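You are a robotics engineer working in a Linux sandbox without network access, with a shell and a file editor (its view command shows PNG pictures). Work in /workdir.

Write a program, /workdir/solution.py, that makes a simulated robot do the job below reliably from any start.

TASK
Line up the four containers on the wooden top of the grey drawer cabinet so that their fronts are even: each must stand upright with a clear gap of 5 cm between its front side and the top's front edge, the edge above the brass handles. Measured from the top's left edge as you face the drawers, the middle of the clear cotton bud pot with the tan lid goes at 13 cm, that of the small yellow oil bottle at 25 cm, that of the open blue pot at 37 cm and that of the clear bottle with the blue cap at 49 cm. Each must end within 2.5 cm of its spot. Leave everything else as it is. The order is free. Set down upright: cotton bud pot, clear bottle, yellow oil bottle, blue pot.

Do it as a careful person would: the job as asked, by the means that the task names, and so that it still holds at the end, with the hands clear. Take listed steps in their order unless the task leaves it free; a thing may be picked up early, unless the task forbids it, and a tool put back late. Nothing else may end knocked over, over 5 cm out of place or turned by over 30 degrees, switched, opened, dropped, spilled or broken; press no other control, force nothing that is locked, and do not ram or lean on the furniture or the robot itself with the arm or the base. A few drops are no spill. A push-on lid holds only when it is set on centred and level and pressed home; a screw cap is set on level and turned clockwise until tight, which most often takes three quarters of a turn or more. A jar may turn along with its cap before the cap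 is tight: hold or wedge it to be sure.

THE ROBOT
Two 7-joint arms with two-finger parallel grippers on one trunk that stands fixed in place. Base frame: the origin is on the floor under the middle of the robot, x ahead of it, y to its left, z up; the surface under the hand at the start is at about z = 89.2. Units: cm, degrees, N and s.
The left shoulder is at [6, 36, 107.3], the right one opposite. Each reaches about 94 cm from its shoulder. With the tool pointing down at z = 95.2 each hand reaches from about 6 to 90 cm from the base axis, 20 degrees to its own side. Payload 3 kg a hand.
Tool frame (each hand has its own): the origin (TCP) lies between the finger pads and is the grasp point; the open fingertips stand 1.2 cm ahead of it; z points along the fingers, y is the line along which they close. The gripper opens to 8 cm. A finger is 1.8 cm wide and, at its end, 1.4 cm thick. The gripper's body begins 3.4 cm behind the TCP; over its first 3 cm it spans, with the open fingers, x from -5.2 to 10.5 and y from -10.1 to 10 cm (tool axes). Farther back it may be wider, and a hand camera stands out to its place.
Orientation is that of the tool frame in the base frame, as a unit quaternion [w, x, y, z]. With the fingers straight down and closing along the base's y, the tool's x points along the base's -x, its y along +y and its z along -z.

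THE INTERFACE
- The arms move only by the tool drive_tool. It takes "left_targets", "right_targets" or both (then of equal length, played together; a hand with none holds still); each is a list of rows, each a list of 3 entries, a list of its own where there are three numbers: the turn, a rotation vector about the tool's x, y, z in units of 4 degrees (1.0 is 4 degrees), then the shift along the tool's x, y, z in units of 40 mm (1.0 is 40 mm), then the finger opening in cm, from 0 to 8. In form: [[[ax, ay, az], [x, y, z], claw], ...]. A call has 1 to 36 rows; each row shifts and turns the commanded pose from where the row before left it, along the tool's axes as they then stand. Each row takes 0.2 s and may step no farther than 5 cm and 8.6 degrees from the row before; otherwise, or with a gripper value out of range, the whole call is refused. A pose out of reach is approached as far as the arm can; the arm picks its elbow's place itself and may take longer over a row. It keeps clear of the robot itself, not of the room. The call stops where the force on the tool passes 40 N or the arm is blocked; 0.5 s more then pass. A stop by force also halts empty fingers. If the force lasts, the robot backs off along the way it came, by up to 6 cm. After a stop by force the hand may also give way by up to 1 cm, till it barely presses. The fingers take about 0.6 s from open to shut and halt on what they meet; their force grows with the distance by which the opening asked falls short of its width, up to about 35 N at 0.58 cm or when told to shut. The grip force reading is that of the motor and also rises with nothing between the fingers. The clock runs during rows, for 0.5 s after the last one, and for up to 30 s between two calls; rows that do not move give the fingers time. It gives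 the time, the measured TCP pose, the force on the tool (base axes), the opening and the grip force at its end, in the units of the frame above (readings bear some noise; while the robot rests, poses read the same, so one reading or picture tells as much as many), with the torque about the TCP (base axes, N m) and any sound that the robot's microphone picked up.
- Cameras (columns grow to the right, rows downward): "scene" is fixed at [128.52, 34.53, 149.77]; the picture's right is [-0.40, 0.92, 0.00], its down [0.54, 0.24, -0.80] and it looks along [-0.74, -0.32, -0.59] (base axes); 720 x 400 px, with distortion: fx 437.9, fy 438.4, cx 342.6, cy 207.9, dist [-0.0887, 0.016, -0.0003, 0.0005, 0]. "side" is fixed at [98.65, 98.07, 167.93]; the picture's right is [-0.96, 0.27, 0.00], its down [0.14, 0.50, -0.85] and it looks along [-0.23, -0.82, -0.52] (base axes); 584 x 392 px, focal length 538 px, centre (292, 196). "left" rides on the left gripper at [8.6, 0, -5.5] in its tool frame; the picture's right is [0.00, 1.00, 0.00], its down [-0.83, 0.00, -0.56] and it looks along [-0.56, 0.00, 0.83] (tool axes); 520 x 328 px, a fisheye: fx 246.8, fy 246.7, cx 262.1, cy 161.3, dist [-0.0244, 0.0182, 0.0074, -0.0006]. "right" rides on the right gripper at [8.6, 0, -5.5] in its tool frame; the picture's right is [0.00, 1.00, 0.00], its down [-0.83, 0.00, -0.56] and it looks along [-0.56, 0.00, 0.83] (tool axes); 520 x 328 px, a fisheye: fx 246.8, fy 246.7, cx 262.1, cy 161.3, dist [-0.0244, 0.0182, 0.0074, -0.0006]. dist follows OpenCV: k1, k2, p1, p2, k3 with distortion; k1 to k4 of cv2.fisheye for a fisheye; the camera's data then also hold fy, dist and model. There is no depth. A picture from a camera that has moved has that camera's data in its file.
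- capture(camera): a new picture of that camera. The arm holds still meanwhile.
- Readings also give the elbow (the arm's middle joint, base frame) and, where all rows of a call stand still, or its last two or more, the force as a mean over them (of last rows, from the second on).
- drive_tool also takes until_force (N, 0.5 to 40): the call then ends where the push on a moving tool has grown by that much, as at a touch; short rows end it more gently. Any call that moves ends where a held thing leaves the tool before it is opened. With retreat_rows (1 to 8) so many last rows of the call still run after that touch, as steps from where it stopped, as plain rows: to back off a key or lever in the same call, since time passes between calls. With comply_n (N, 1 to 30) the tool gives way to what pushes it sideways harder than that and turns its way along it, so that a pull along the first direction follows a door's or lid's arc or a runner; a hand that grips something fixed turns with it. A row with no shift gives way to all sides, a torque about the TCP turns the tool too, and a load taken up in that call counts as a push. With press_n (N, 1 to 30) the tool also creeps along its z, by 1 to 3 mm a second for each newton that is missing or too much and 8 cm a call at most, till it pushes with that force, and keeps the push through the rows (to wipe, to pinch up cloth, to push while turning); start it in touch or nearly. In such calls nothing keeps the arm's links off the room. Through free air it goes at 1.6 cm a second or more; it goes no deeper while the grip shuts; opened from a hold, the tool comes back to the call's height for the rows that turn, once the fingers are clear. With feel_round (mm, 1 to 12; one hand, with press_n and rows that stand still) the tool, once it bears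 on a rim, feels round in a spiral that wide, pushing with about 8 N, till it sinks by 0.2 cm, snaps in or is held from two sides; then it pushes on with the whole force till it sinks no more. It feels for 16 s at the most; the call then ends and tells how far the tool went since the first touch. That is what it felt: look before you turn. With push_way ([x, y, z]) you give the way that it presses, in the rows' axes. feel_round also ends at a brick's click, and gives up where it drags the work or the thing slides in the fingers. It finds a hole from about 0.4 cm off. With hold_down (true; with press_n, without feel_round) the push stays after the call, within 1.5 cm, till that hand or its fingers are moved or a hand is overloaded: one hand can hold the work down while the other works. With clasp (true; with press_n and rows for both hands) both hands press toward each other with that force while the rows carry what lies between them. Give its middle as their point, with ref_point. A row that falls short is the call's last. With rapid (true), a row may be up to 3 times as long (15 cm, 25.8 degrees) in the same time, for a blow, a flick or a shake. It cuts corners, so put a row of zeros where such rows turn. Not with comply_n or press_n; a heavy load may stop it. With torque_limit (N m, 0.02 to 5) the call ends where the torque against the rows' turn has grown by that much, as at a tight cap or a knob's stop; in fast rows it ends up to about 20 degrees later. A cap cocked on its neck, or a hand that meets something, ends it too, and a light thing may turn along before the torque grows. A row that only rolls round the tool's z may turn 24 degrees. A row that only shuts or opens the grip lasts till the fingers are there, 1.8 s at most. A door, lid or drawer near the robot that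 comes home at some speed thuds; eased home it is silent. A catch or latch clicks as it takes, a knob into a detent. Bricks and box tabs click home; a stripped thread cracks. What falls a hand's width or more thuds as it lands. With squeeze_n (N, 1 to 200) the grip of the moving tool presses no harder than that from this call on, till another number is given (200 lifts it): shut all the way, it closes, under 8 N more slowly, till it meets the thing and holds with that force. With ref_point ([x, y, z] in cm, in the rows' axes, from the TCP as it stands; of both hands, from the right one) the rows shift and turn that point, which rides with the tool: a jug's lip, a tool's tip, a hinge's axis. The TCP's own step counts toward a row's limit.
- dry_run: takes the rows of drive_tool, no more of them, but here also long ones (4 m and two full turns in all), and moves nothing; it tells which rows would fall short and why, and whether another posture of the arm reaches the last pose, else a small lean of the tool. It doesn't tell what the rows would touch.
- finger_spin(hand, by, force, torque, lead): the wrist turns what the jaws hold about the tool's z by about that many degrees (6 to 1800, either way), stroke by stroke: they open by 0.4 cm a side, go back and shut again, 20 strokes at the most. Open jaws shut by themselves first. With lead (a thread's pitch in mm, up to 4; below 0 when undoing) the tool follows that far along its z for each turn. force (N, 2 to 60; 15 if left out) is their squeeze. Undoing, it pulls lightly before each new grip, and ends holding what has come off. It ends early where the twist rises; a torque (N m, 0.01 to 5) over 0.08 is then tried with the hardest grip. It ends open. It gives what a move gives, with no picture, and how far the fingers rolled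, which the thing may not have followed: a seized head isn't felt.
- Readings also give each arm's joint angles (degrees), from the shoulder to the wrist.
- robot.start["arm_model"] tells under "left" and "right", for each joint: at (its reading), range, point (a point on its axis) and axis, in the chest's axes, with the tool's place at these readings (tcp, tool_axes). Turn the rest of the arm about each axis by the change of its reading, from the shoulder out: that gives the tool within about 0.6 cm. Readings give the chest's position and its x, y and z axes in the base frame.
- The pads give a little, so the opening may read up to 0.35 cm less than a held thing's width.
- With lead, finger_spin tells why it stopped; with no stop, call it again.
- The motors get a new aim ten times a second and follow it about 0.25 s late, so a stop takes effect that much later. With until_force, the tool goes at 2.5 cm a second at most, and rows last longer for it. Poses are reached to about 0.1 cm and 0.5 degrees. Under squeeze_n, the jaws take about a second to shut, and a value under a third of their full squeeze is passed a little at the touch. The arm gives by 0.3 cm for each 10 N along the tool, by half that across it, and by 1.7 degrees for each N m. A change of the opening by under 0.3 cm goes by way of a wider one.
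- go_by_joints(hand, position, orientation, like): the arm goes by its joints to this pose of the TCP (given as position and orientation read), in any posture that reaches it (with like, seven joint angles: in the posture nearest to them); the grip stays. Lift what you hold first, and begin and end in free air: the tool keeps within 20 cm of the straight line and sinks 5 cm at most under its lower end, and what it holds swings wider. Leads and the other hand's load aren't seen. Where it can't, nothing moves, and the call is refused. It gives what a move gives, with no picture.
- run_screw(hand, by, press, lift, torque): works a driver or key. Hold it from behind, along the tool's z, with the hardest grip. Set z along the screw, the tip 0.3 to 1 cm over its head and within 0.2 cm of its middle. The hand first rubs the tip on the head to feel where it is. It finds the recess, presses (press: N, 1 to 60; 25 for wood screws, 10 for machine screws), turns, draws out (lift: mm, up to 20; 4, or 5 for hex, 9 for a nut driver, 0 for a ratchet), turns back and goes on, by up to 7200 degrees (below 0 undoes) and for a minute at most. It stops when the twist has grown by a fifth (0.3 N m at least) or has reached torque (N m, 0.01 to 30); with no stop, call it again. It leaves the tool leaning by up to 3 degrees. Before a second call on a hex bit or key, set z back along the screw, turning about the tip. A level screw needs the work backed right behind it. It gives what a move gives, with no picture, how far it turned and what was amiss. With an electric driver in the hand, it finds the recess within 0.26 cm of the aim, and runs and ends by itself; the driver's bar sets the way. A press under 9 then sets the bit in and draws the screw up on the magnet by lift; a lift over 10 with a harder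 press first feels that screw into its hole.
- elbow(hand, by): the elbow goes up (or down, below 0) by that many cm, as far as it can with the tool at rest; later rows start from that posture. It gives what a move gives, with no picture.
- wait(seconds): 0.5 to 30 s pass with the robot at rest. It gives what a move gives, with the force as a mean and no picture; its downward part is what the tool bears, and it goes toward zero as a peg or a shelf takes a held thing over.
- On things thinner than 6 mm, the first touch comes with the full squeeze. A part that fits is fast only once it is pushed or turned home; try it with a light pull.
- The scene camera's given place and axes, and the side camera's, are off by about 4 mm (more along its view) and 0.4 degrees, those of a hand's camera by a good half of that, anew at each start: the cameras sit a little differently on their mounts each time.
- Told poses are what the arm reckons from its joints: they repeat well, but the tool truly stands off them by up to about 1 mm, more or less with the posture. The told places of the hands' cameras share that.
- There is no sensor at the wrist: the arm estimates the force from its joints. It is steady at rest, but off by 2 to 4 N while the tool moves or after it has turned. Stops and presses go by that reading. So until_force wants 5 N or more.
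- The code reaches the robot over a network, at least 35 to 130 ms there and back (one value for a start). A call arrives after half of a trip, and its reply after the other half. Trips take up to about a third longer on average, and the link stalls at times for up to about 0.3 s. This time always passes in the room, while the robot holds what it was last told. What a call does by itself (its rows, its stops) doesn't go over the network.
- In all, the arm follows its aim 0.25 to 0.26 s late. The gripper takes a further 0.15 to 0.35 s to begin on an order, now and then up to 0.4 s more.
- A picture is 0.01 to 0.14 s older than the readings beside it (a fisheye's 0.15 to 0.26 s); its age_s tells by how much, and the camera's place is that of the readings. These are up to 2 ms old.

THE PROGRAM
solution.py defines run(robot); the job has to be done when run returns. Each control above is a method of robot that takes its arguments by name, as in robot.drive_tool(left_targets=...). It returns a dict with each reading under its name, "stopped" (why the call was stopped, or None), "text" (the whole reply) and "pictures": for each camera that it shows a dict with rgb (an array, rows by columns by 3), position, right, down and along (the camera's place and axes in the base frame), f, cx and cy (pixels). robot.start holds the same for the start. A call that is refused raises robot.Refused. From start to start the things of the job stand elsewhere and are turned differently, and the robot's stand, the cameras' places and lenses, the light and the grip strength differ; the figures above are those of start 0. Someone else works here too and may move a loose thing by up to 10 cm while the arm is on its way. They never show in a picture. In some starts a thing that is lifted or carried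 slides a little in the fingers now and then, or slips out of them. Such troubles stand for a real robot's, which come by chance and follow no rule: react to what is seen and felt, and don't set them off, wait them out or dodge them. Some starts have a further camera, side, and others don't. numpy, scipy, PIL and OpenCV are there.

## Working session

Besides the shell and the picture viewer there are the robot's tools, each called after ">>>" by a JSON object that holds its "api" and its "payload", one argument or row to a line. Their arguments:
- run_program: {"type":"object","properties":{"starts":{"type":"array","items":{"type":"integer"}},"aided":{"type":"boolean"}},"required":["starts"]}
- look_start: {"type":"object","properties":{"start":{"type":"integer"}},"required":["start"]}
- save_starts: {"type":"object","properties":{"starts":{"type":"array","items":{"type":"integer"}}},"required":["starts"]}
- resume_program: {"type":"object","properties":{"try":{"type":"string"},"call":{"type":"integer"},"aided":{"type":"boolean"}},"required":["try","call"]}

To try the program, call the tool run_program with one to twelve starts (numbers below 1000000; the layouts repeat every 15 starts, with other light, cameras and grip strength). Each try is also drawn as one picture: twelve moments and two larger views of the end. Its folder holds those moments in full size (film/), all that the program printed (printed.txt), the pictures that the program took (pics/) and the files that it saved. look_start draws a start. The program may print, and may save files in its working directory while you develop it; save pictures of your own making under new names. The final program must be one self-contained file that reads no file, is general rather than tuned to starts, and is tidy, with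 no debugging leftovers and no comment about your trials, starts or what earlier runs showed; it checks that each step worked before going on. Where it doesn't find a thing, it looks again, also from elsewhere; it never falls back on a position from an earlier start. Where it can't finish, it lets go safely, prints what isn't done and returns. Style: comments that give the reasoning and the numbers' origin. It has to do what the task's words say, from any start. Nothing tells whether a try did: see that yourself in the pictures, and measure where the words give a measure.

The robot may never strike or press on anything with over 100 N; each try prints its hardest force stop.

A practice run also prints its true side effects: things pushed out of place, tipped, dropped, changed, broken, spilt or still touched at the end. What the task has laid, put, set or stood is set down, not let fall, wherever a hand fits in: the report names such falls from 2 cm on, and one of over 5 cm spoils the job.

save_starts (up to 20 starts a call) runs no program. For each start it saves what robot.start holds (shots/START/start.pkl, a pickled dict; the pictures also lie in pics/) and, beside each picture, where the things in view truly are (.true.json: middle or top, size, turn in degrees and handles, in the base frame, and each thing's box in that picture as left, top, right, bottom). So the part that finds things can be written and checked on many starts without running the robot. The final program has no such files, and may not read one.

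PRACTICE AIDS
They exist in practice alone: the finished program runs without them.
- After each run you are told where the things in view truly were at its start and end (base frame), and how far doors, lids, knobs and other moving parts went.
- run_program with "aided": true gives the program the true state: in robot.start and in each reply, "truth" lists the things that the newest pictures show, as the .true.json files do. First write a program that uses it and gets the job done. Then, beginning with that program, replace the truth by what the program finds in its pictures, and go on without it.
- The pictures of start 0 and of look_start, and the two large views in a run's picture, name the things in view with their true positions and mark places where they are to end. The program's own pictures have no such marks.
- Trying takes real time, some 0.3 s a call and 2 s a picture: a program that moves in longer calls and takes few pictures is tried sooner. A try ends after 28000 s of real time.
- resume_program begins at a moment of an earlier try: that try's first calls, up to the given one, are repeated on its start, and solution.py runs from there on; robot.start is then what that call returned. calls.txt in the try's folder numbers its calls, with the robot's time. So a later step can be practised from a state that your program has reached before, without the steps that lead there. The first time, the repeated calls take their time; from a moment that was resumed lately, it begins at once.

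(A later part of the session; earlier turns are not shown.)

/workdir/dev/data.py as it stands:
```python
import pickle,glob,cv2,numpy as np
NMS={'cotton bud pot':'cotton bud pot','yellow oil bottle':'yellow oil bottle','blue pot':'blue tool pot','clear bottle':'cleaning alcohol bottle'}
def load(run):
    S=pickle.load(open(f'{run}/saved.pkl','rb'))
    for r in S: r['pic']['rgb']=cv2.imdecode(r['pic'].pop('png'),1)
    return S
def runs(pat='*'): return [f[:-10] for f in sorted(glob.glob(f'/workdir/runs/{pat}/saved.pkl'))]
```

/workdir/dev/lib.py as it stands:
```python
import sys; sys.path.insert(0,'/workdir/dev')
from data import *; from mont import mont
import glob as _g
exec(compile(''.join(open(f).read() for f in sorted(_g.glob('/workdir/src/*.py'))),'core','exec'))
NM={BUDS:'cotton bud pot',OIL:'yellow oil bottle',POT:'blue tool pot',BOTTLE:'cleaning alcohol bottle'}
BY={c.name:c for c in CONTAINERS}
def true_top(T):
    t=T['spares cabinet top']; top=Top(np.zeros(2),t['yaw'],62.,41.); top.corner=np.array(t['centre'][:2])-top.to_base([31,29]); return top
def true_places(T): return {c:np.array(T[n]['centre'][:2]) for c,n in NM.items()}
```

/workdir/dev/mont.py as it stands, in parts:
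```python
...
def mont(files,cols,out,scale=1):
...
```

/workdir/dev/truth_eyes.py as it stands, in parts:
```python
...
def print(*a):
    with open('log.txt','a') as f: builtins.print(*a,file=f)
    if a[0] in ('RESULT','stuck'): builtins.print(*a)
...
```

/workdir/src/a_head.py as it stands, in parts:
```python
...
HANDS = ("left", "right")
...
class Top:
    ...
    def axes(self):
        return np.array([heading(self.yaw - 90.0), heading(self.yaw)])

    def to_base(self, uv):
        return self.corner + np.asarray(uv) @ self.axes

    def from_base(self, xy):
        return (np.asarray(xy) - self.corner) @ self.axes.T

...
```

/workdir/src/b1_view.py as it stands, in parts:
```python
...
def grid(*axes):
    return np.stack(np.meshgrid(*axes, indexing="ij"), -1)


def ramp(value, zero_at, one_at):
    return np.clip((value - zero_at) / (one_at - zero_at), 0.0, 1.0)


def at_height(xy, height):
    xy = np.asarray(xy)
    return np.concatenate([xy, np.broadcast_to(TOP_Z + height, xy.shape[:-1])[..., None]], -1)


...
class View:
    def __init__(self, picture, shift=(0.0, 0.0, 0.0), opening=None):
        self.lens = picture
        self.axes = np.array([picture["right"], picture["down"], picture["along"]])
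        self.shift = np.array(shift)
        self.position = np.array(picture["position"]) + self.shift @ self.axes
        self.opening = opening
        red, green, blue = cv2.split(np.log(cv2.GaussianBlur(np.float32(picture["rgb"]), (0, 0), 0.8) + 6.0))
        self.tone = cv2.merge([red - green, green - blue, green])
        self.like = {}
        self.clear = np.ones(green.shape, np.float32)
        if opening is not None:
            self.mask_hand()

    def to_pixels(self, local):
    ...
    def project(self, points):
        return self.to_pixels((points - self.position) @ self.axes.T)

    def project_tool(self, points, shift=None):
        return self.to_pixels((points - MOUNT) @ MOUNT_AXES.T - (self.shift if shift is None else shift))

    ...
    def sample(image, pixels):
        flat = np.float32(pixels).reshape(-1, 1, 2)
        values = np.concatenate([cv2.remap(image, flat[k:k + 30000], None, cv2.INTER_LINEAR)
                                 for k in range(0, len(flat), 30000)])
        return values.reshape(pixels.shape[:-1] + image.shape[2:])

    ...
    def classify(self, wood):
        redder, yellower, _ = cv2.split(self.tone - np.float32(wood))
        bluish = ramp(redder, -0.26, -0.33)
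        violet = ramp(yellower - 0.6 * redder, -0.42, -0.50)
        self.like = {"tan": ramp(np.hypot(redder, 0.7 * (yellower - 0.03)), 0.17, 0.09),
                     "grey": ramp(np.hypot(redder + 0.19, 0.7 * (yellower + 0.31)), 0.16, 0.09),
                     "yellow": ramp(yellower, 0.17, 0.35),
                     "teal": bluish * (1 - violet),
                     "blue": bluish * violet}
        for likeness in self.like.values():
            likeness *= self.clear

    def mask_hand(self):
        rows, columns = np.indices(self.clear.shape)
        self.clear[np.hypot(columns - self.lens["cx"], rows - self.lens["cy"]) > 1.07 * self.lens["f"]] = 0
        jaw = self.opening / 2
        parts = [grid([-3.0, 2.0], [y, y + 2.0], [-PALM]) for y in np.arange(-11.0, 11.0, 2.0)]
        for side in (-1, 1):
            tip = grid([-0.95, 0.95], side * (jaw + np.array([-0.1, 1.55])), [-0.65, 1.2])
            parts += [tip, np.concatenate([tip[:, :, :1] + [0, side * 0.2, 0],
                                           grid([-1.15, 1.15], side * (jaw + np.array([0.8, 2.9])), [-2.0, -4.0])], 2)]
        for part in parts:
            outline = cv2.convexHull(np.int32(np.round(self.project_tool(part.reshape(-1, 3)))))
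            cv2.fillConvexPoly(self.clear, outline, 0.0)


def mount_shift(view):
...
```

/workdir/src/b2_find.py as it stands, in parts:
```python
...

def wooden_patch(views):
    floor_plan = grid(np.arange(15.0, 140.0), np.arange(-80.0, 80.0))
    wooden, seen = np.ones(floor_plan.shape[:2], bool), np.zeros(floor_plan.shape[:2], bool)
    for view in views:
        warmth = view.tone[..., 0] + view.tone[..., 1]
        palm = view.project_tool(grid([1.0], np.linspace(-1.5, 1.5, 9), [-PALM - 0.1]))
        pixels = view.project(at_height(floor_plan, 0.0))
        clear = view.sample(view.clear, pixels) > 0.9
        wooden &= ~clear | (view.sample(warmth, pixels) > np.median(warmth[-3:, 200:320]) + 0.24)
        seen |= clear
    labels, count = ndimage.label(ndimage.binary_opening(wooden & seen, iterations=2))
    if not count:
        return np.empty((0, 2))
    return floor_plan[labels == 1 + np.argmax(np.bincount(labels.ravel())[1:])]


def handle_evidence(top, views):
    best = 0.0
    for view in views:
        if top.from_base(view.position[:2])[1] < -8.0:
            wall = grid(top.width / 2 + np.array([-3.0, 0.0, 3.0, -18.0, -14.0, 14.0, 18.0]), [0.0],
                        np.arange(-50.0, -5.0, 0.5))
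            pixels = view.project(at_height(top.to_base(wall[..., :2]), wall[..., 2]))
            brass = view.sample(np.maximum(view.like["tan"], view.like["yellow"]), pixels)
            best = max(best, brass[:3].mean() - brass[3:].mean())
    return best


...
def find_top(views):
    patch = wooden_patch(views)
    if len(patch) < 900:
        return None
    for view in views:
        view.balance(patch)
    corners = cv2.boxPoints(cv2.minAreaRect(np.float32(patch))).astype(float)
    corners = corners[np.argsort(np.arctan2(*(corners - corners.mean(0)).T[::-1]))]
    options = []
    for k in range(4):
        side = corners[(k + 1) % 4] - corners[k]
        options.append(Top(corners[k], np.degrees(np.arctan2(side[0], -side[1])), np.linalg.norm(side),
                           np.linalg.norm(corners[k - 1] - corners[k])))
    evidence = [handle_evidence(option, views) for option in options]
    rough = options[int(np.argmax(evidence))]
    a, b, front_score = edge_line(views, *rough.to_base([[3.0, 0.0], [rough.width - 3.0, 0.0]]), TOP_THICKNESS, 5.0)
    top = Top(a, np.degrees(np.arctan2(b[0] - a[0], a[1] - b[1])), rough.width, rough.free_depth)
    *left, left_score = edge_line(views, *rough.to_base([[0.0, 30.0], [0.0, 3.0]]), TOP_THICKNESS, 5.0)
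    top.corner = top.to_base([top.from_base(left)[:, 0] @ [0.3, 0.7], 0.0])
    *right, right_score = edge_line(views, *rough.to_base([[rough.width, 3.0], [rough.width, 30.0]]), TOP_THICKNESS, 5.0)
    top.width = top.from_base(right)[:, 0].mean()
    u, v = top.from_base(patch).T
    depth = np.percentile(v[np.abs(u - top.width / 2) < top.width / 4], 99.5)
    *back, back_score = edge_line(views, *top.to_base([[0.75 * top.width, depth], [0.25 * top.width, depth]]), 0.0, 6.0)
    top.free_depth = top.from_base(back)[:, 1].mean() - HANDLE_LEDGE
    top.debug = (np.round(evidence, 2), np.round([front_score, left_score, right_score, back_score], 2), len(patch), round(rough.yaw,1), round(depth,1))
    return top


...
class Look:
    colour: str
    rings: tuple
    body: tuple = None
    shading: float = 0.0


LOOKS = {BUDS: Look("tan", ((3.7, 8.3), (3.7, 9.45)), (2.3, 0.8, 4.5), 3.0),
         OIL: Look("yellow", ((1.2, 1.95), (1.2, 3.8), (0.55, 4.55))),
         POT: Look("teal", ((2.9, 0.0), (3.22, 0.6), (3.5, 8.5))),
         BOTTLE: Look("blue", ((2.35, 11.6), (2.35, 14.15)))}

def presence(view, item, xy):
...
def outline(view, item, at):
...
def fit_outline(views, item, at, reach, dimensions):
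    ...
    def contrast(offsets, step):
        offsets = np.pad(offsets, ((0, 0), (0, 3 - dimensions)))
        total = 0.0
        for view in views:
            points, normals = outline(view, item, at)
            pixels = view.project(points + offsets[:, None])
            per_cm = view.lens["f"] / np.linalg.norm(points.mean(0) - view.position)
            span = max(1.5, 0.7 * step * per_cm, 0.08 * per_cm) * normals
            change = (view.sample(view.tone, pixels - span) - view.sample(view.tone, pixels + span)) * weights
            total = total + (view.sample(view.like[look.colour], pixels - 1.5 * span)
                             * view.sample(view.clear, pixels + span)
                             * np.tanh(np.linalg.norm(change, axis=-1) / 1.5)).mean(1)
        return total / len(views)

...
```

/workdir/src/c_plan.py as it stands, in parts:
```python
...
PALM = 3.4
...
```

View /workdir/dev/m1.png

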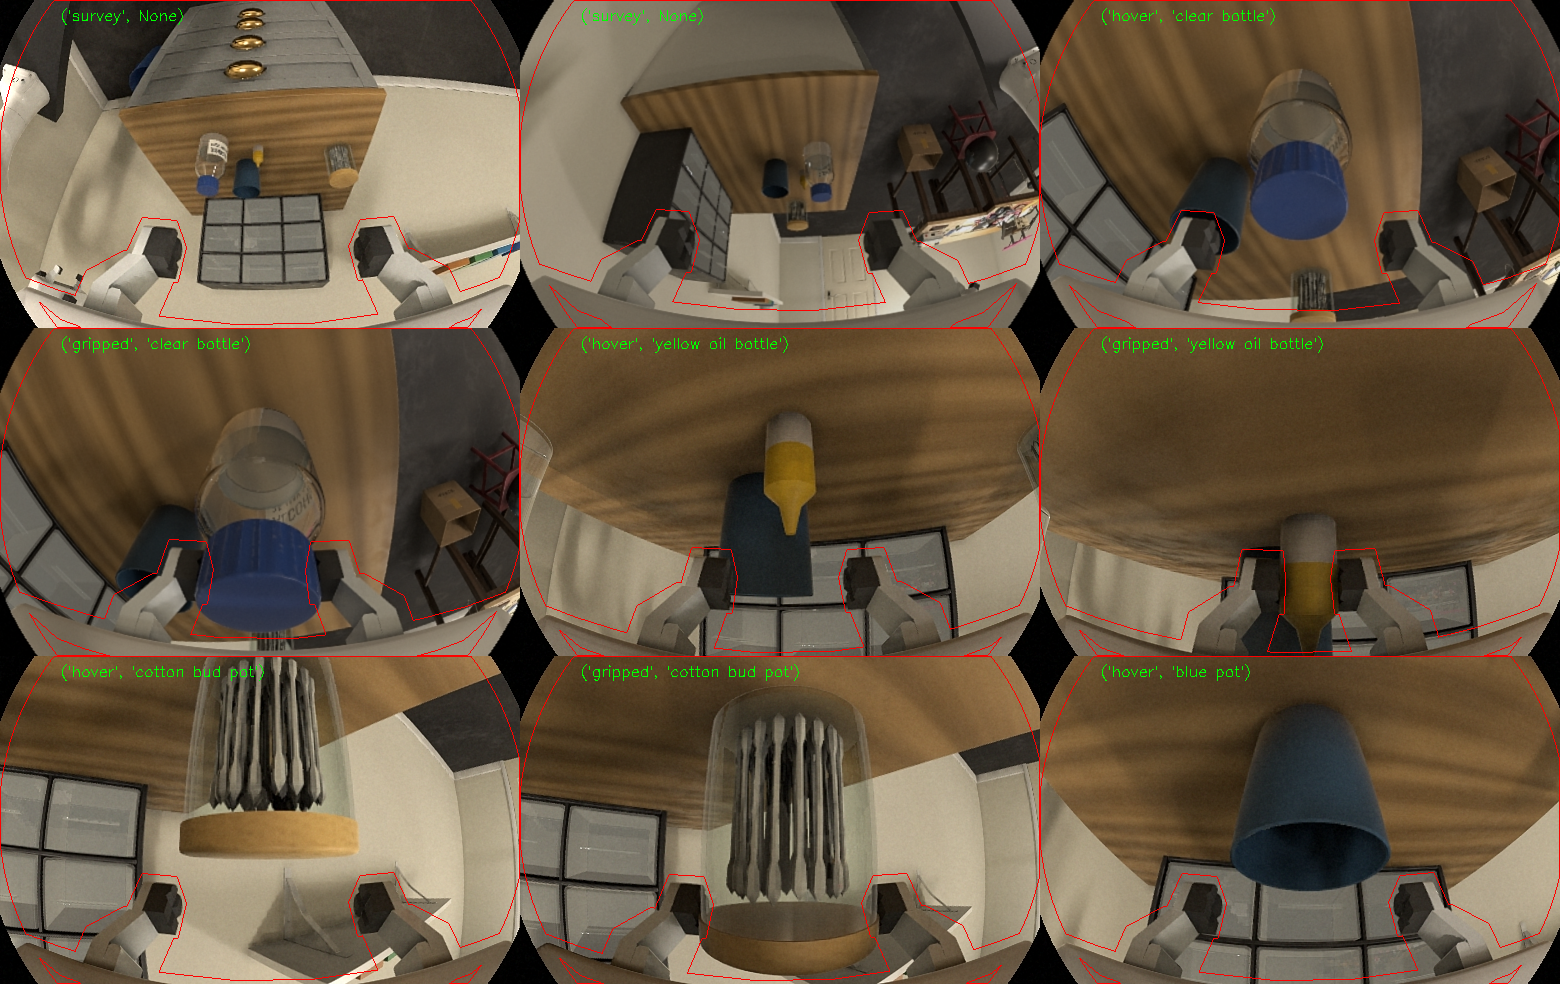

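```bash
cd /workdir/runs && for s in 0 7; do echo == $s; grep -n -B7 -A6 "until_force.*\(touch\|force\|grown\)[^:]*$" 005_start$s/log.txt | cut -c1-210 | head -40; done
```

```text
== 0
52-  t86.1 left 3 {'squeeze_n': 30.0} [93.28, 15.32, 97.58] w 7.28 27.4 F [1.2, -2.1, 2.2] q [29, 61, -24, 59, 34, 20, -13]  
53-        truth cotton bud pot [93.8, 15.2, 93.9] -> [93.8, 15.1, 94.0] tilt 0 yaw 41.0
54-        truth cotton bud pot [93.8, 15.1, 94.0] -> [93.8, 15.1, 93.9] tilt 0 yaw 41.0
55-  t87.8 left 5 {} [93.33, 15.21, 99.19] w 7.28 27.3 F [0.9, -3.0, 1.0] q [29, 60, -25, 58, 33, 21, -12]  
56-        truth cotton bud pot [93.8, 15.1, 93.9] -> [93.8, 15.0, 95.6] tilt 0 yaw 41.0
57-  t90.6 left 8 {} [83.27, 19.61, 99.22] w 7.19 27.8 F [0.1, -1.9, 0.7] q [30, 37, -17, 96, 38, 4, -26]  
58-        truth cotton bud pot [93.8, 15.0, 95.6] -> [84.4, 19.3, 94.0] tilt 0 yaw 36.0
59:  t92.0 left 7 {'until_force': 7.0} [83.27, 19.6, 99.23] w 7.19 27.9 F [-0.8, 0.2, 0.7] q [30, 37, -17, 96, 38, 4, -26] stopped in row 4 (left hand): the force on the tool changed by as much as was asked; th
60-  t93.6 left 3 {} [83.27, 19.61, 99.23] w 8.0 0.1 F [-0.2, -0.6, -0.6] q [29, 37, -16, 96, 38, 4, -27]  
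61-        truth cotton bud pot [84.4, 19.3, 94.0] -> [84.4, 19.3, 93.9] tilt 0 yaw 36.0
62-  t95.2 left 5 {} [83.28, 19.59, 102.71] w 8.0 0.1 F [0.7, -1.5, 0.9] q [32, 34, -20, 97, 36, 8, -24]  
63-  t96.5 left 3 {} [83.28, 19.59, 102.68] w 8.0 0.1 F [0.6, -1.6, 0.8] q [32, 34, -20, 96, 36, 8, -24]  
64-  t98.3 left 6 {} [83.31, 19.67, 111.29] w 8.0 0.0 F [0.3, -0.6, -1.0] q [37, 29, -28, 94, 28, 18, -17]  
65-  t100.8 left 10 {} [53.84, 32.81, 125.8] w 8.0 0.0 F [-0.4, 0.3, -0.2] q [34, -26, -29, 120, 2, 69, -44]  
== 7
44-  t79.1 right 5 {} [74.51, -10.86, 100.2] w 8.01 0.1 F [1.0, -0.3, -0.5] q [18, 36, 2, 76, -2, 68, -9]  
45-  t82.0 right 11 {'until_force': 7.0} [74.47, -10.91, 95.65] w 8.01 0.1 F [-1.0, 1.7, -0.9] q [18, 39, 2, 78, -2, 63, -9]  
46-  t84.1 right 3 {'squeeze_n': 30.0} [74.47, -10.92, 95.68] w 6.96 23.6 F [-0.8, 1.3, -0.8] q [18, 39, 2, 78, -2, 63, -9]  
47-  t85.8 right 5 {} [74.56, -10.94, 97.2] w 6.96 23.8 F [-1.1, -0.2, -0.9] q [18, 38, 2, 77, -2, 65, -9]  
48-        truth blue tool pot [74.5, -10.9, 93.5] -> [74.5, -10.9, 95.0] tilt 0 yaw 154.0
49-  t88.6 right 11 {} [63.14, -0.84, 97.23] w 6.96 23.9 F [2.3, 0.1, 2.5] q [27, 27, 5, 96, -3, 57, 3]  
50-        truth blue tool pot [74.5, -10.9, 95.0] -> [63.6, -0.6, 93.5] tilt 0 yaw 158.0
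51:  t90.0 right 7 {'until_force': 7.0} [63.09, -0.78, 97.24] w 6.96 24.5 F [-0.6, -0.2, 1.4] q [27, 27, 5, 96, -3, 57, 3] stopped in row 4 (right hand): the force on the tool changed by as much as was asked; t
52-        truth blue tool pot [63.6, -0.6, 93.5] -> [63.5, -0.5, 93.5] tilt 0 yaw 158.0
53-  t91.5 right 3 {} [63.13, -0.81, 97.23] w 8.01 0.0 F [-0.9, 0.5, 0.5] q [27, 27, 5, 96, -3, 57, 3]  
54-        truth blue tool pot [63.5, -0.5, 93.5] -> [63.6, -0.6, 93.5] tilt 0 yaw 158.0
55-  t93.3 right 6 {} [63.12, -0.86, 101.76] w 8.01 0.0 F [-2.6, -1.0, 0.7] q [27, 24, 6, 94, -3, 62, 3]  
56-  t94.5 right 3 {} [63.11, -0.86, 101.72] w 8.01 0.0 F [-2.5, -0.7, 0.8] q [27, 24, 6, 94, -3, 62, 3]  
57-  t95.9 right 4 {} [63.15, -0.84, 107.61] w 8.01 0.0 F [-0.8, 0.0, 1.3] q [27, 22, 6, 88, -2, 70, 3]  
```

```bash
cd /workdir/dev && cat > t_show.py <<'EOF'
from lib import *
tag,name=sys.argv[1],sys.argv[2]; ims=[]
for run in runs(sys.argv[3] if len(sys.argv)>3 else '*'):
    S=load(run); sv=[r for r in S if r['tag'][0]=='survey' and r['cam'] in HANDS]
    sh={r['cam']:mount_shift(View(r['pic'],opening=8.))[0] for r in sv[:2]}
    for r in S:
        if r['tag'][0]==tag and r['tag'][1].startswith(name):
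            c=BY[r['tag'][1]]; v=View(r['pic'],sh[r['cam']],r['state'][r['cam']+'_width']); t=r['truth'][NM[c]]; p=np.array([*t['centre'][:2],t['foot_top_z'][0]-89.2])
            im=np.uint8(255*(r['pic']['rgb'][...,::-1]/255.)**.75).copy()
            for q in v.project(outline(v,c,p)[0]): cv2.circle(im,(int(round(q[0])),int(round(q[1]))),1,(0,255,0),-1)
            ims.append(im[:,100:420])
mont(ims[:12],6,'m1.png')
EOF
python3 t_show.py gripped blue
```

```text
(no output)
```

View /workdir/dev/m1.png

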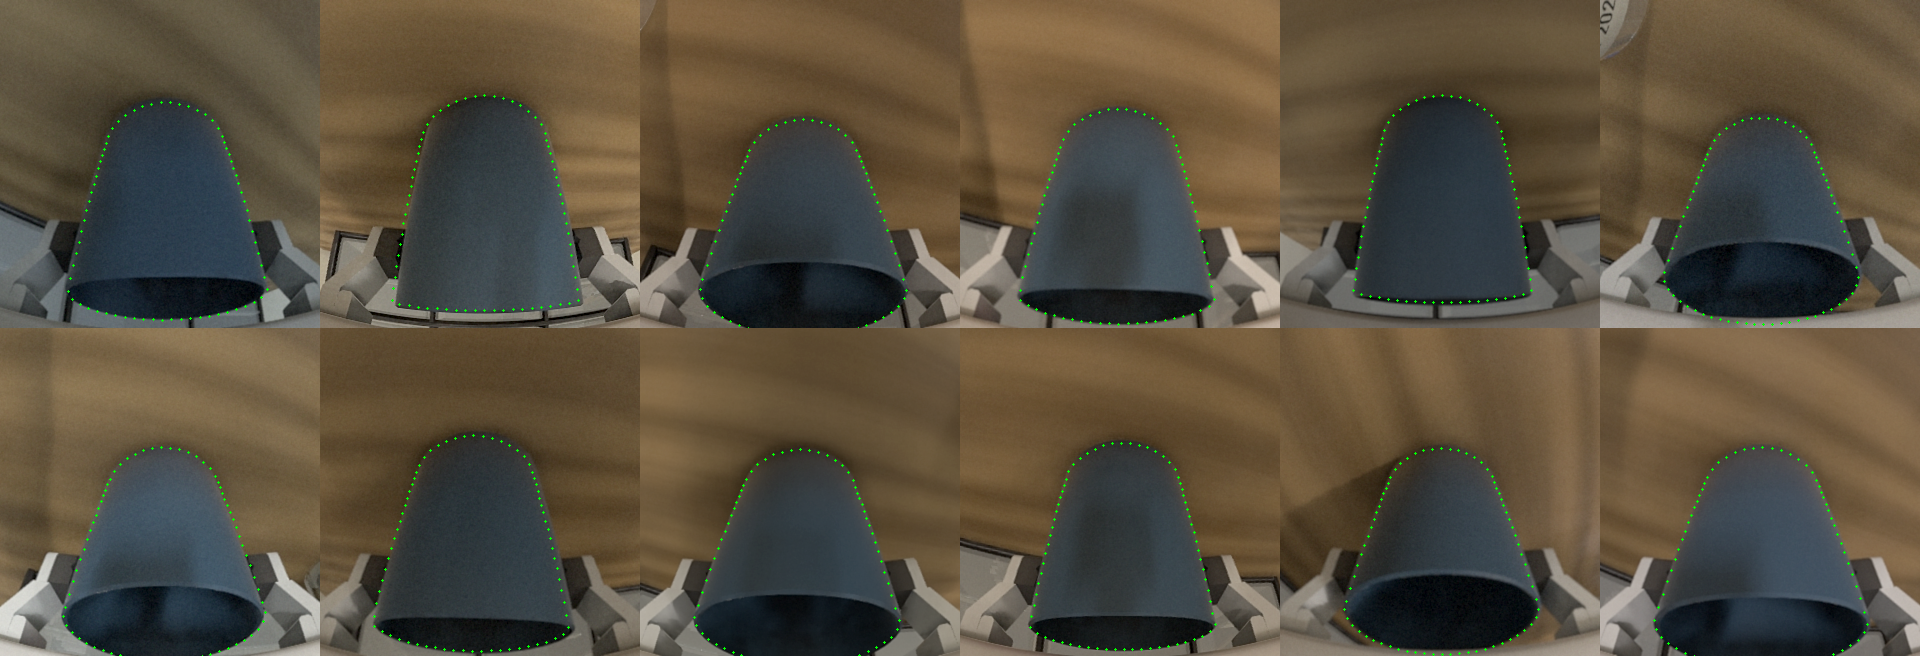

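```bash
cd /workdir && python3 - <<'EOF'
import re
p='src/b1_view.py'; s=open(p).read()
s=s.replace('''                     "blue": bluish * violet}
        for likeness in self.like.values():
            likeness *= self.clear
''','''                     "blue": bluish * violet,
                     "cool": ramp(redder, -0.03, -0.25) * (1 - bluish * violet)}
        self.like["grey"] *= self.clear
''')
s=s.replace('''        self.like = {}
''','''        self.warmth = red - blue
        self.like = {}
''')
open(p,'w').write(s)
p='src/b2_find.py'; s=open(p).read()
a=s.index('def wooden_patch'); b=s.index('def handle_evidence')
s=s[:a]+'''def wooden_patch(views):
    plan = grid(np.arange(15.0, 140.0), np.arange(-80.0, 80.0))
    votes = 0
    for view in views:
        palm = view.project_tool(grid([0.0, 0.5, 1.0], np.linspace(-6.0, 6.0, 25), [-PALM])).reshape(-1, 2)
        palm = palm[view.sample(np.ones_like(view.clear), palm) > 0.99]
        wooden = view.clear * (view.warmth > np.median(view.sample(view.warmth, palm)) + 0.24)
        votes += view.sample(wooden, view.project(at_height(plan, 0.0)))
    wooden = ndimage.binary_opening(votes > 0.7 * len(views), iterations=2)
    labels = ndimage.label(ndimage.binary_dilation(wooden, iterations=8))[0][wooden]
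    return plan[wooden][labels == np.argmax(np.bincount(labels, minlength=1))]


def box_round(patch, yaw):
    top = Top(np.zeros(2), yaw, 0.0, 0.0)
    low, high = np.percentile(top.from_base(patch), [0.5, 99.5], axis=0)
    return Top(top.to_base(low), yaw, *(high - low))


def snugness(patch, top):
    uv = top.from_base(patch)
    return np.sum(np.abs([uv, uv - [top.width, top.free_depth]]) < 1.5)


'''+s[b:]
s=s.replace('''            warmth = view.tone[..., 0] + view.tone[..., 1]
            drop = np.tanh(2.0 * (view.sample(warmth, inside) - view.sample(warmth, outside)))''','''            drop = np.tanh(2.0 * (view.sample(view.warmth, inside) - view.sample(view.warmth, outside)))''')
a=s.index('    corners = cv2.boxPoints'); b=s.index('    evidence = [')
s=s[:a]+'''    square = max(range(90), key=lambda yaw: snugness(patch, box_round(patch, yaw)))
    options = [box_round(patch, square + turn) for turn in (-180, -90, 0, 90)]
'''+s[b:]
a=s.index('    u, v = top.from_base(patch).T'); b=s.index('    *back, back_score')
s=s[:a]+'''    depths = np.arange(0.0, 70.0)
    middle = at_height(top.to_base(grid(top.width * np.linspace(0.25, 0.75, 30), depths)), 0.0)
    bare = np.max([view.sample(view.like["tan"], view.project(middle)) for view in views], axis=0).mean(0)
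    depth = depths[np.argmax(np.cumsum(bare - 0.4))]
'''+s[b:]
s=s.replace('''    colour: str
    rings: tuple
''','''    colour: str
    edge_colour: str
    rings: tuple
''')
s=s.replace('Look("tan", ','Look("tan", "tan", ').replace('Look("yellow", ','Look("yellow", "yellow", ').replace('Look("teal", ','Look("teal", "cool", ').replace('Look("blue", ','Look("blue", "blue", ')
s=s.replace('''view.sample(view.like[look.colour], pixels - 1.5 * span)
                             * view.sample(view.clear, pixels + span)
''','''view.sample(view.like[look.edge_colour], pixels - 1.5 * span)
                             * view.sample(view.lit, pixels + span)
''')
open(p,'w').write(s)
p='src/b1_view.py'; s=open(p).read()
s=s.replace('''        self.clear = np.ones(green.shape, np.float32)
        if opening is not None:
            self.mask_hand()
''','''        rows, columns = np.indices(green.shape)
        self.lit = np.float32(np.hypot(columns - picture["cx"], rows - picture["cy"]) < 1.07 * picture["f"])
        self.clear = self.lit.copy()
        self.mask_hand()
''')
s=s.replace('''        rows, columns = np.indices(self.clear.shape)
        self.clear[np.hypot(columns - self.lens["cx"], rows - self.lens["cy"]) > 1.07 * self.lens["f"]] = 0
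''','')
open(p,'w').write(s)
EOF
sed -i 's/palm = palm\[view.sample(np.ones_like(view.clear), palm) > 0.99\]/palm = palm[view.sample(view.lit, palm) > 0.99]/' src/b2_find.py
cd dev && python3 t_find.py | sed 's/, dtype=float32//; s/np.float64//g; s/array//g'
```

```text
/004_start3 [0.84 0.2 ] -44.86 61.4 40.3 (([0.  , 0.49, 0.  , 0.  ]), ([0.91, 0.62, 1.04, 0.61]), 1981, -45, (42.0)) 0.1s
/005_start0 [-0.1  0.3] -44.99 61.7 40.7 (([0.  , 0.45, 0.  , 0.  ]), ([0.79, 0.64, 0.88, 0.57]), 1688, -45, (42.0)) 0.1s
/005_start1 [0.62 0.1 ] -44.64 61.4 40.8 (([0.  , 0.55, 0.  , 0.  ]), ([0.79, 0.63, 0.97, 0.78]), 1806, -45, (42.0)) 0.1s
005_start10 [ 0.21 -0.04] -44.71 61.7 41.2 (([0.  , 0.56, 0.  , 0.  ]), ([0.83, 0.59, 0.83, 0.7 ]), 1933, -45, (42.0)) 0.1s
005_start11 [0.5  0.11] -44.95 61.2 40.8 (([0.  , 0.56, 0.  , 0.  ]), ([0.79, 0.42, 1.02, 0.73]), 1748, -45, (42.0)) 0.1s
005_start12 [ 0.38 -0.31] -44.83 61.3 41.2 (([0.  , 0.51, 0.  , 0.  ]), ([0.79, 0.58, 0.86, 0.56]), 1852, -45, (42.0)) 0.1s
/005_start2 [0.44 0.04] -44.91 61.5 41.0 (([0.  , 0.49, 0.  , 0.  ]), ([0.86, 0.66, 0.96, 0.66]), 2018, -45, (42.0)) 0.1s
/005_start4 [0.09 0.23] -45.15 61.6 41.1 (([0.  , 0.51, 0.  , 0.  ]), ([0.76, 0.63, 0.89, 0.74]), 1773, -45, (42.0)) 0.1s
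/005_start5 [0.44 0.15] -44.78 61.6 40.4 (([0.  , 0.44, 0.  , 0.  ]), ([0.81, 0.69, 0.9 , 0.62]), 1775, -45, (42.0)) 0.1s
/005_start6 [0.37 0.32] -44.97 61.6 40.5 (([0.  , 0.54, 0.  , 0.  ]), ([0.81, 0.65, 1.11, 0.68]), 1785, -45, (42.0)) 0.1s
/005_start7 [0.34 0.62] -45.2 61.4 40.4 (([0.  , 0.51, 0.  , 0.  ]), ([0.83, 0.58, 0.87, 0.55]), 2112, -45, (42.0)) 0.1s
   BAD 0 yellow oil bottle [ 1.1 -1.9] [0.94 0.  ] 0.51
   BAD 2 yellow oil bottle [ 0.4 -0.7] [1. 0.] 0.65
   BAD 6 yellow oil bottle [ 0.4 -0.7] [0.99 0.04] 0.67
/005_start8 [0.73 0.03] -44.78 61.3 41.0 (([0. , 0.5, 0. , 0. ]), ([0.84, 0.6 , 0.94, 0.65]), 1768, -45, (42.0)) 0.1s
   BAD 6 clear bottle [-0.4 -0.7] [1.  0.9] 0.56
/005_start9 [0.71 0.12] -44.95 61.4 40.8 (([0. , 0.5, 0. , 0. ]), ([0.78, 0.62, 0.99, 0.7 ]), 1646, -45, (42.0)) 0.1s
around   blue p 13 mean [ 0.01 -0.1  -0.01] sd [0.07 0.06 0.07] max [0.16 0.21 0.1 ] pres min 0.78 fit min 0.35 med 0.41 second 0.00
around   clear  13 mean [ 0.02  0.22 -0.17] sd [0.05 0.05 0.07] max [0.12 0.31 0.27] pres min 0.89 fit min 0.46 med 0.55 second 0.00
around   cotton 12 mean [0.05 0.86 0.09] sd [0.12 1.02 0.5 ] max [0.25 2.81 1.22] pres min 0.20 fit min 0.33 med 0.45 second 0.00
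around   yellow 13 mean [0.01 0.4  0.08] sd [0.1  0.11 0.1 ] max [0.17 0.63 0.23] pres min 0.93 fit min 0.70 med 0.76 second 0.00
carried  blue p 13 mean [ 0.03 -0.09 -0.01] sd [0.08 0.11 0.06] max [0.17 0.25 0.1 ] pres min 0.57 fit min 0.30 med 0.39 second 0.00
carried  clear  13 mean [ 0.03  0.24 -0.19] sd [0.08 0.08 0.09] max [0.19 0.37 0.34] pres min 0.82 fit min 0.39 med 0.47 second 0.00
carried  cotton 12 mean [0.03 0.53 0.2 ] sd [0.14 0.67 0.25] max [0.33 2.6  0.94] pres min 0.00 fit min 0.35 med 0.46 second 0.00
carried  yellow 13 mean [0.05 0.42 0.08] sd [0.07 0.28 0.1 ] max [0.19 1.13 0.23] pres min 0.33 fit min 0.59 med 0.71 second 0.00
gate     blue p 14 mean [-0.02  0.04  0.  ] sd [0.09 0.09 0.  ] max [0.19 0.31 0.  ] pres min 0.63 fit min 0.55 med 0.59 second 0.00
gate     clear  13 mean [-0.01  0.03  0.  ] sd [0.06 0.12 0.  ] max [0.15 0.2  0.  ] pres min 0.95 fit min 0.37 med 0.53 second 0.00
gate     cotton 15 mean [-0.02  0.22  0.  ] sd [0.11 0.19 0.  ] max [0.22 0.66 0.  ] pres min 0.20 fit min 0.48 med 0.58 second 0.00
gate     yellow 13 mean [-0.    0.33  0.  ] sd [0.14 0.14 0.  ] max [0.24 0.55 0.  ] pres min 0.95 fit min 0.62 med 0.68 second 0.00
gripped  blue p 13 mean [ 0.01 -0.1  -0.02] sd [0.07 0.08 0.06] max [0.16 0.2  0.1 ] pres min 0.79 fit min 0.34 med 0.40 second 0.00
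gripped  clear  13 mean [ 0.03  0.22 -0.17] sd [0.04 0.06 0.07] max [0.1  0.31 0.23] pres min 0.88 fit min 0.40 med 0.47 second 0.00
gripped  cotton 12 mean [0.03 0.4  0.1 ] sd [0.13 0.52 0.18] max [0.22 2.09 0.64] pres min 0.29 fit min 0.37 med 0.48 second 0.00
gripped  yellow 13 mean [0.03 0.51 0.04] sd [0.11 0.46 0.14] max [0.21 1.62 0.31] pres min 0.96 fit min 0.49 med 0.70 second 0.00
hover    blue p 14 mean [-0.   -0.08  0.09] sd [0.07 0.05 0.08] max [0.13 0.18 0.23] pres min 0.77 fit min 0.48 med 0.52 second 0.00
hover    clear  13 mean [ 0.01  0.25 -0.23] sd [0.08 0.04 0.07] max [0.16 0.32 0.37] pres min 0.99 fit min 0.61 med 0.67 second 0.00
hover    cotton 15 mean [-0.01  0.23  0.  ] sd [0.11 0.17 0.11] max [0.22 0.58 0.21] pres min 0.64 fit min 0.45 med 0.58 second 0.00
hover    yellow 13 mean [-0.    0.46 -0.15] sd [0.11 0.14 0.19] max [0.21 0.81 0.43] pres min 0.92 fit min 0.61 med 0.69 second 0.00
released blue p 13 mean [ 0.   -0.1   0.07] sd [0.06 0.04 0.05] max [0.13 0.18 0.16] pres min 0.47 fit min 0.36 med 0.52 second 0.00
released clear  13 mean [ 0.01  0.21 -0.2 ] sd [0.08 0.05 0.07] max [0.15 0.3  0.3 ] pres min 1.00 fit min 0.49 med 0.58 second 0.00
released cotton 12 mean [-0.    0.39  0.09] sd [0.09 0.64 0.23] max [0.11 2.47 0.85] pres min 0.47 fit min 0.41 med 0.56 second 0.00
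released yellow 13 mean [ 0.01  0.4  -0.09] sd [0.07 0.09 0.16] max [0.12 0.54 0.36] pres min 0.91 fit min 0.64 med 0.70 second 0.00
survey   blue p 68 mean [-0.13 -0.03  0.  ] sd [0.18 0.18 0.  ] max [0.52 0.46 0.  ] pres min 0.85 fit min 0.49 med 0.63 second 0.80
survey   clear  67 mean [-0.06 -0.06  0.  ] sd [0.12 0.25 0.  ] max [0.3  0.62 0.  ] pres min 0.90 fit min 0.43 med 0.59 second 0.08
survey   cotton 68 mean [-0.15 -0.    0.  ] sd [0.22 0.19 0.  ] max [0.65 0.48 0.  ] pres min 0.94 fit min 0.58 med 0.70 second 0.56
survey   yellow 65 mean [ 0.09 -0.24  0.  ] sd [0.18 0.19 0.  ] max [0.54 0.67 0.  ] pres min 0.89 fit min 0.55 med 0.70 second 0.24
```

```bash
cd /workdir/dev && cat > t_show.py <<'EOF'
from lib import *
tags,name=sys.argv[1].split(','),sys.argv[2]; ims=[]
for run in runs(sys.argv[3] if len(sys.argv)>3 else '*'):
    S=load(run); sv=[r for r in S if r['tag'][0]=='survey' and r['cam'] in HANDS]
    sh={r['cam']:mount_shift(View(r['pic'],opening=8.))[0] for r in sv[:2]}
    mk=lambda r:View(r['pic'],sh[r['cam']],r['state'][r['cam']+'_width'])
    V=[mk(r) for r in sv[:2]]; top=find_top(V); wood={h:v.wood for h,v in zip(HANDS,V)}
    for r in S:
        if r['tag'][0] in tags and r['tag'][1].startswith(name):
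            c=BY[r['tag'][1]]; v=mk(r); v.classify(wood[r['cam']]); t=r['truth'][NM[c]]; p=np.array([*t['centre'][:2],t['foot_top_z'][0]-89.2])
            at,fs=fit_outline([v],c,p+[.5,-.5,0],1.5,2 if r['tag'][0]=='gate' else 3)
            im=np.uint8(255*(r['pic']['rgb'][...,::-1]/255.)**.75).copy()
            for P,col in ((p,(0,255,0)),(at,(0,0,255))):
                for q in v.project(outline(v,c,P)[0]): cv2.circle(im,(int(round(q[0])),int(round(q[1]))),1,col,-1)
            pr=presence(v,c,p[:2])
            im=im[:,100:420].copy(); cv2.putText(im,'%s %s e%.1f f%.2f p%.2f'%(run[-7:],r['tag'][0],np.linalg.norm(at-p),fs,pr),(2,12),0,.45,(255,255,255))
            ims.append((np.linalg.norm(at-p)+2*max(0,.5-pr),im))
ims.sort(key=lambda x:-x[0])
mont([i for _,i in ims[:12]],6,'m1.png')
EOF
python3 t_show.py gate,hover,gripped,carried,released cotton
```

```text
(no output)
```

View /workdir/dev/m1.png

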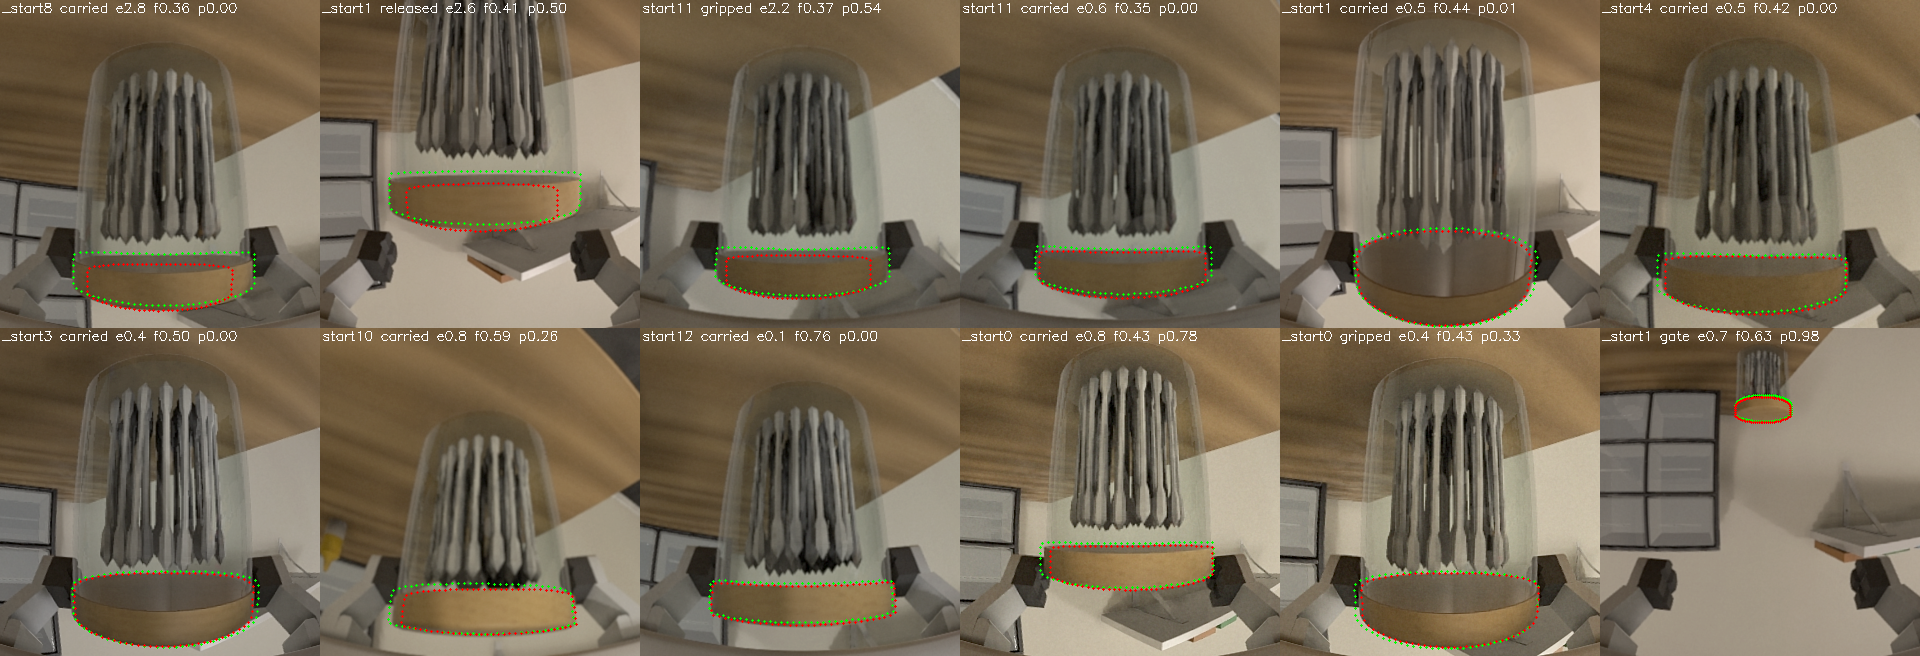

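```bash
cd /workdir && python3 - <<'EOF'
p='src/b1_view.py'; s=open(p).read()
s=s.replace('''                     "cool": ramp''','''                     "warm": ramp(redder + yellower, -0.45, -0.15),
                     "cool": ramp''')
open(p,'w').write(s)
p='src/b2_find.py'; s=open(p).read()
s=s.replace('Look("tan", "tan", ((3.7, 8.3), (3.7, 9.45))','Look("tan", "warm", ((3.66, 8.35), (3.66, 9.5))')
s=s.replace('((1.2, 1.95), (1.2, 3.8), (0.55, 4.55))','((1.16, 2.0), (1.16, 3.8), (0.5, 4.55))').replace('((2.35, 11.6), (2.35, 14.15))','((2.29, 11.6), (2.29, 14.12))')
open(p,'w').write(s)
EOF
cd dev && cat > t_find.py <<'EOF'
from lib import *
import time,collections
np.set_printoptions(suppress=True,linewidth=200)
E=collections.defaultdict(list)
for run in runs(sys.argv[1] if len(sys.argv)>1 else '*'):
    S=load(run); sv=[r for r in S if r['tag'][0]=='survey' and r['cam'] in HANDS]
    sh={r['cam']:mount_shift(View(r['pic'],opening=8.))[0] for r in sv[:2]}
    mk=lambda r:View(r['pic'],sh[r['cam']],r['state'][r['cam']+'_width'])
    t0=time.time(); V=[mk(r) for r in sv[:2]]; top=find_top(V); tt=true_top(sv[0]['truth']); wood={h:v.wood for h,v in zip(HANDS,V)}
    for r in S:
        if r['tag'][0] in('gate','hover','gripped','carried','released'):
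            c=BY[r['tag'][1]]; v=mk(r); v.classify(wood[r['cam']]); t=r['truth'][NM[c]]; p=np.array([*t['centre'][:2],t['foot_top_z'][0]-89.2])
            inh=r['tag'][0] in('gripped','carried')
            at,fs=fit_outline([v],c,p+[.5,-.5,0],1.5,3 if inh else 2)
            e=at-p; a=v.axes[0][:2]
            E[{'gripped':'held','carried':'held','released':'hover'}.get(r['tag'][0],r['tag'][0]),c.name].append([e[:2]@a,e[:2]@[a[1],-a[0]],e[2],presence(v,c,at[:2]),fs,0])
for k in sorted(E):
    X=np.array(E[k]); print(k[0].ljust(8),k[1][:6],len(X),'mean',X.mean(0)[:3].round(2),'sd',X.std(0)[:3].round(2),'max',np.abs(X[:,:3]).max(0).round(2),'pres min %.2f fit min %.2f med %.2f'%(X[:,3].min(),X[:,4].min(),np.median(X[:,4])))
EOF
python3 t_find.py
```

```text
gate     blue p 14 mean [-0.02  0.04  0.  ] sd [0.09 0.09 0.  ] max [0.19 0.31 0.  ] pres min 0.63 fit min 0.55 med 0.59
gate     clear  13 mean [0.02 0.07 0.  ] sd [0.06 0.09 0.  ] max [0.15 0.21 0.  ] pres min 0.98 fit min 0.60 med 0.65
gate     cotton 15 mean [-0.01  0.13  0.  ] sd [0.11 0.17 0.  ] max [0.22 0.53 0.  ] pres min 0.21 fit min 0.47 med 0.58
gate     yellow 13 mean [-0.    0.28  0.  ] sd [0.15 0.14 0.  ] max [0.28 0.48 0.  ] pres min 0.98 fit min 0.64 med 0.70
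held     blue p 26 mean [ 0.02 -0.09 -0.02] sd [0.08 0.1  0.06] max [0.17 0.25 0.1 ] pres min 0.57 fit min 0.30 med 0.40
held     clear  26 mean [ 0.04  0.04 -0.04] sd [0.07 0.09 0.11] max [0.19 0.19 0.26] pres min 0.79 fit min 0.39 med 0.47
held     cotton 24 mean [0.02 0.14 0.06] sd [0.11 0.14 0.07] max [0.29 0.44 0.22] pres min 0.00 fit min 0.46 med 0.59
held     yellow 26 mean [0.04 0.06 0.14] sd [0.1  0.22 0.07] max [0.21 0.79 0.26] pres min 0.33 fit min 0.53 med 0.72
hover    blue p 27 mean [ 0.01 -0.    0.  ] sd [0.1  0.15 0.  ] max [0.37 0.7  0.  ] pres min 0.47 fit min 0.36 med 0.49
hover    clear  26 mean [0.01 0.04 0.  ] sd [0.07 0.06 0.  ] max [0.15 0.21 0.  ] pres min 0.99 fit min 0.49 med 0.65
hover    cotton 27 mean [-0.02  0.12  0.  ] sd [0.13 0.27 0.  ] max [0.47 1.   0.  ] pres min 0.61 fit min 0.41 med 0.60
hover    yellow 26 mean [0.   0.26 0.  ] sd [0.09 0.16 0.  ] max [0.18 0.54 0.  ] pres min 0.94 fit min 0.61 med 0.68
```

```bash
cd /workdir/dev && sed -i "s/1.5,2 if r\['tag'\]\[0\]=='gate' else 3)/1.5,3 if r['tag'][0] in ('gripped','carried') else 2)/; s/ims\[:12\]/ims[:6]/" t_show.py && python3 t_show.py hover,released ""
```

```text
(no output)
```

View /workdir/dev/m1.png

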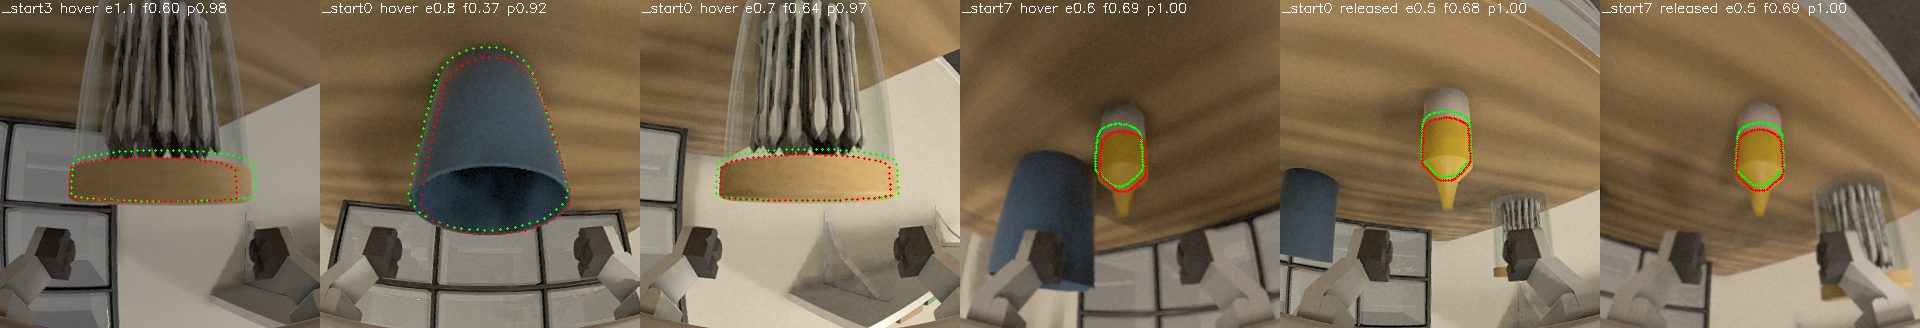

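```bash
cd /workdir && sed -i 's/((3.66, 8.35), (3.66, 9.5))/((3.67, 8.47), (3.67, 9.5))/; s/((1.16, 2.0), (1.16, 3.8), (0.5, 4.55))/((1.16, 2.2), (1.16, 3.85), (0.5, 4.6))/' src/b2_find.py && cd dev && sed -i "s/3 if inh else 2/2 if r['tag'][0]=='gate' else 3/" t_find.py && python3 t_find.py
```

```text
gate     blue p 14 mean [-0.02  0.04  0.  ] sd [0.09 0.09 0.  ] max [0.19 0.31 0.  ] pres min 0.63 fit min 0.55 med 0.59
gate     clear  13 mean [0.02 0.07 0.  ] sd [0.06 0.09 0.  ] max [0.15 0.21 0.  ] pres min 0.98 fit min 0.60 med 0.65
gate     cotton 15 mean [-0.02  0.03  0.  ] sd [0.11 0.16 0.  ] max [0.21 0.33 0.  ] pres min 0.21 fit min 0.46 med 0.58
gate     yellow 13 mean [-0.    0.15  0.  ] sd [0.15 0.14 0.  ] max [0.28 0.35 0.  ] pres min 0.99 fit min 0.64 med 0.70
held     blue p 26 mean [ 0.02 -0.09 -0.02] sd [0.08 0.1  0.06] max [0.17 0.25 0.1 ] pres min 0.57 fit min 0.30 med 0.40
held     clear  26 mean [ 0.04  0.04 -0.04] sd [0.07 0.09 0.11] max [0.19 0.19 0.26] pres min 0.79 fit min 0.39 med 0.47
held     cotton 24 mean [0.   0.1  0.02] sd [0.1  0.47 0.14] max [0.22 2.22 0.64] pres min 0.00 fit min 0.41 med 0.60
held     yellow 26 mean [ 0.04 -0.15  0.06] sd [0.1  0.29 0.11] max [0.21 0.63 0.23] pres min 0.33 fit min 0.49 med 0.71
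hover    blue p 27 mean [-0.   -0.09  0.08] sd [0.06 0.05 0.07] max [0.13 0.18 0.23] pres min 0.47 fit min 0.36 med 0.52
hover    clear  26 mean [0.01 0.02 0.02] sd [0.07 0.04 0.06] max [0.16 0.11 0.15] pres min 0.98 fit min 0.49 med 0.66
hover    cotton 27 mean [-0.   -0.04 -0.  ] sd [0.1  0.11 0.07] max [0.22 0.31 0.17] pres min 0.65 fit min 0.50 med 0.61
hover    yellow 26 mean [ 0.02 -0.16  0.2 ] sd [0.09 0.16 0.09] max [0.21 0.41 0.35] pres min 0.95 fit min 0.60 med 0.69
```

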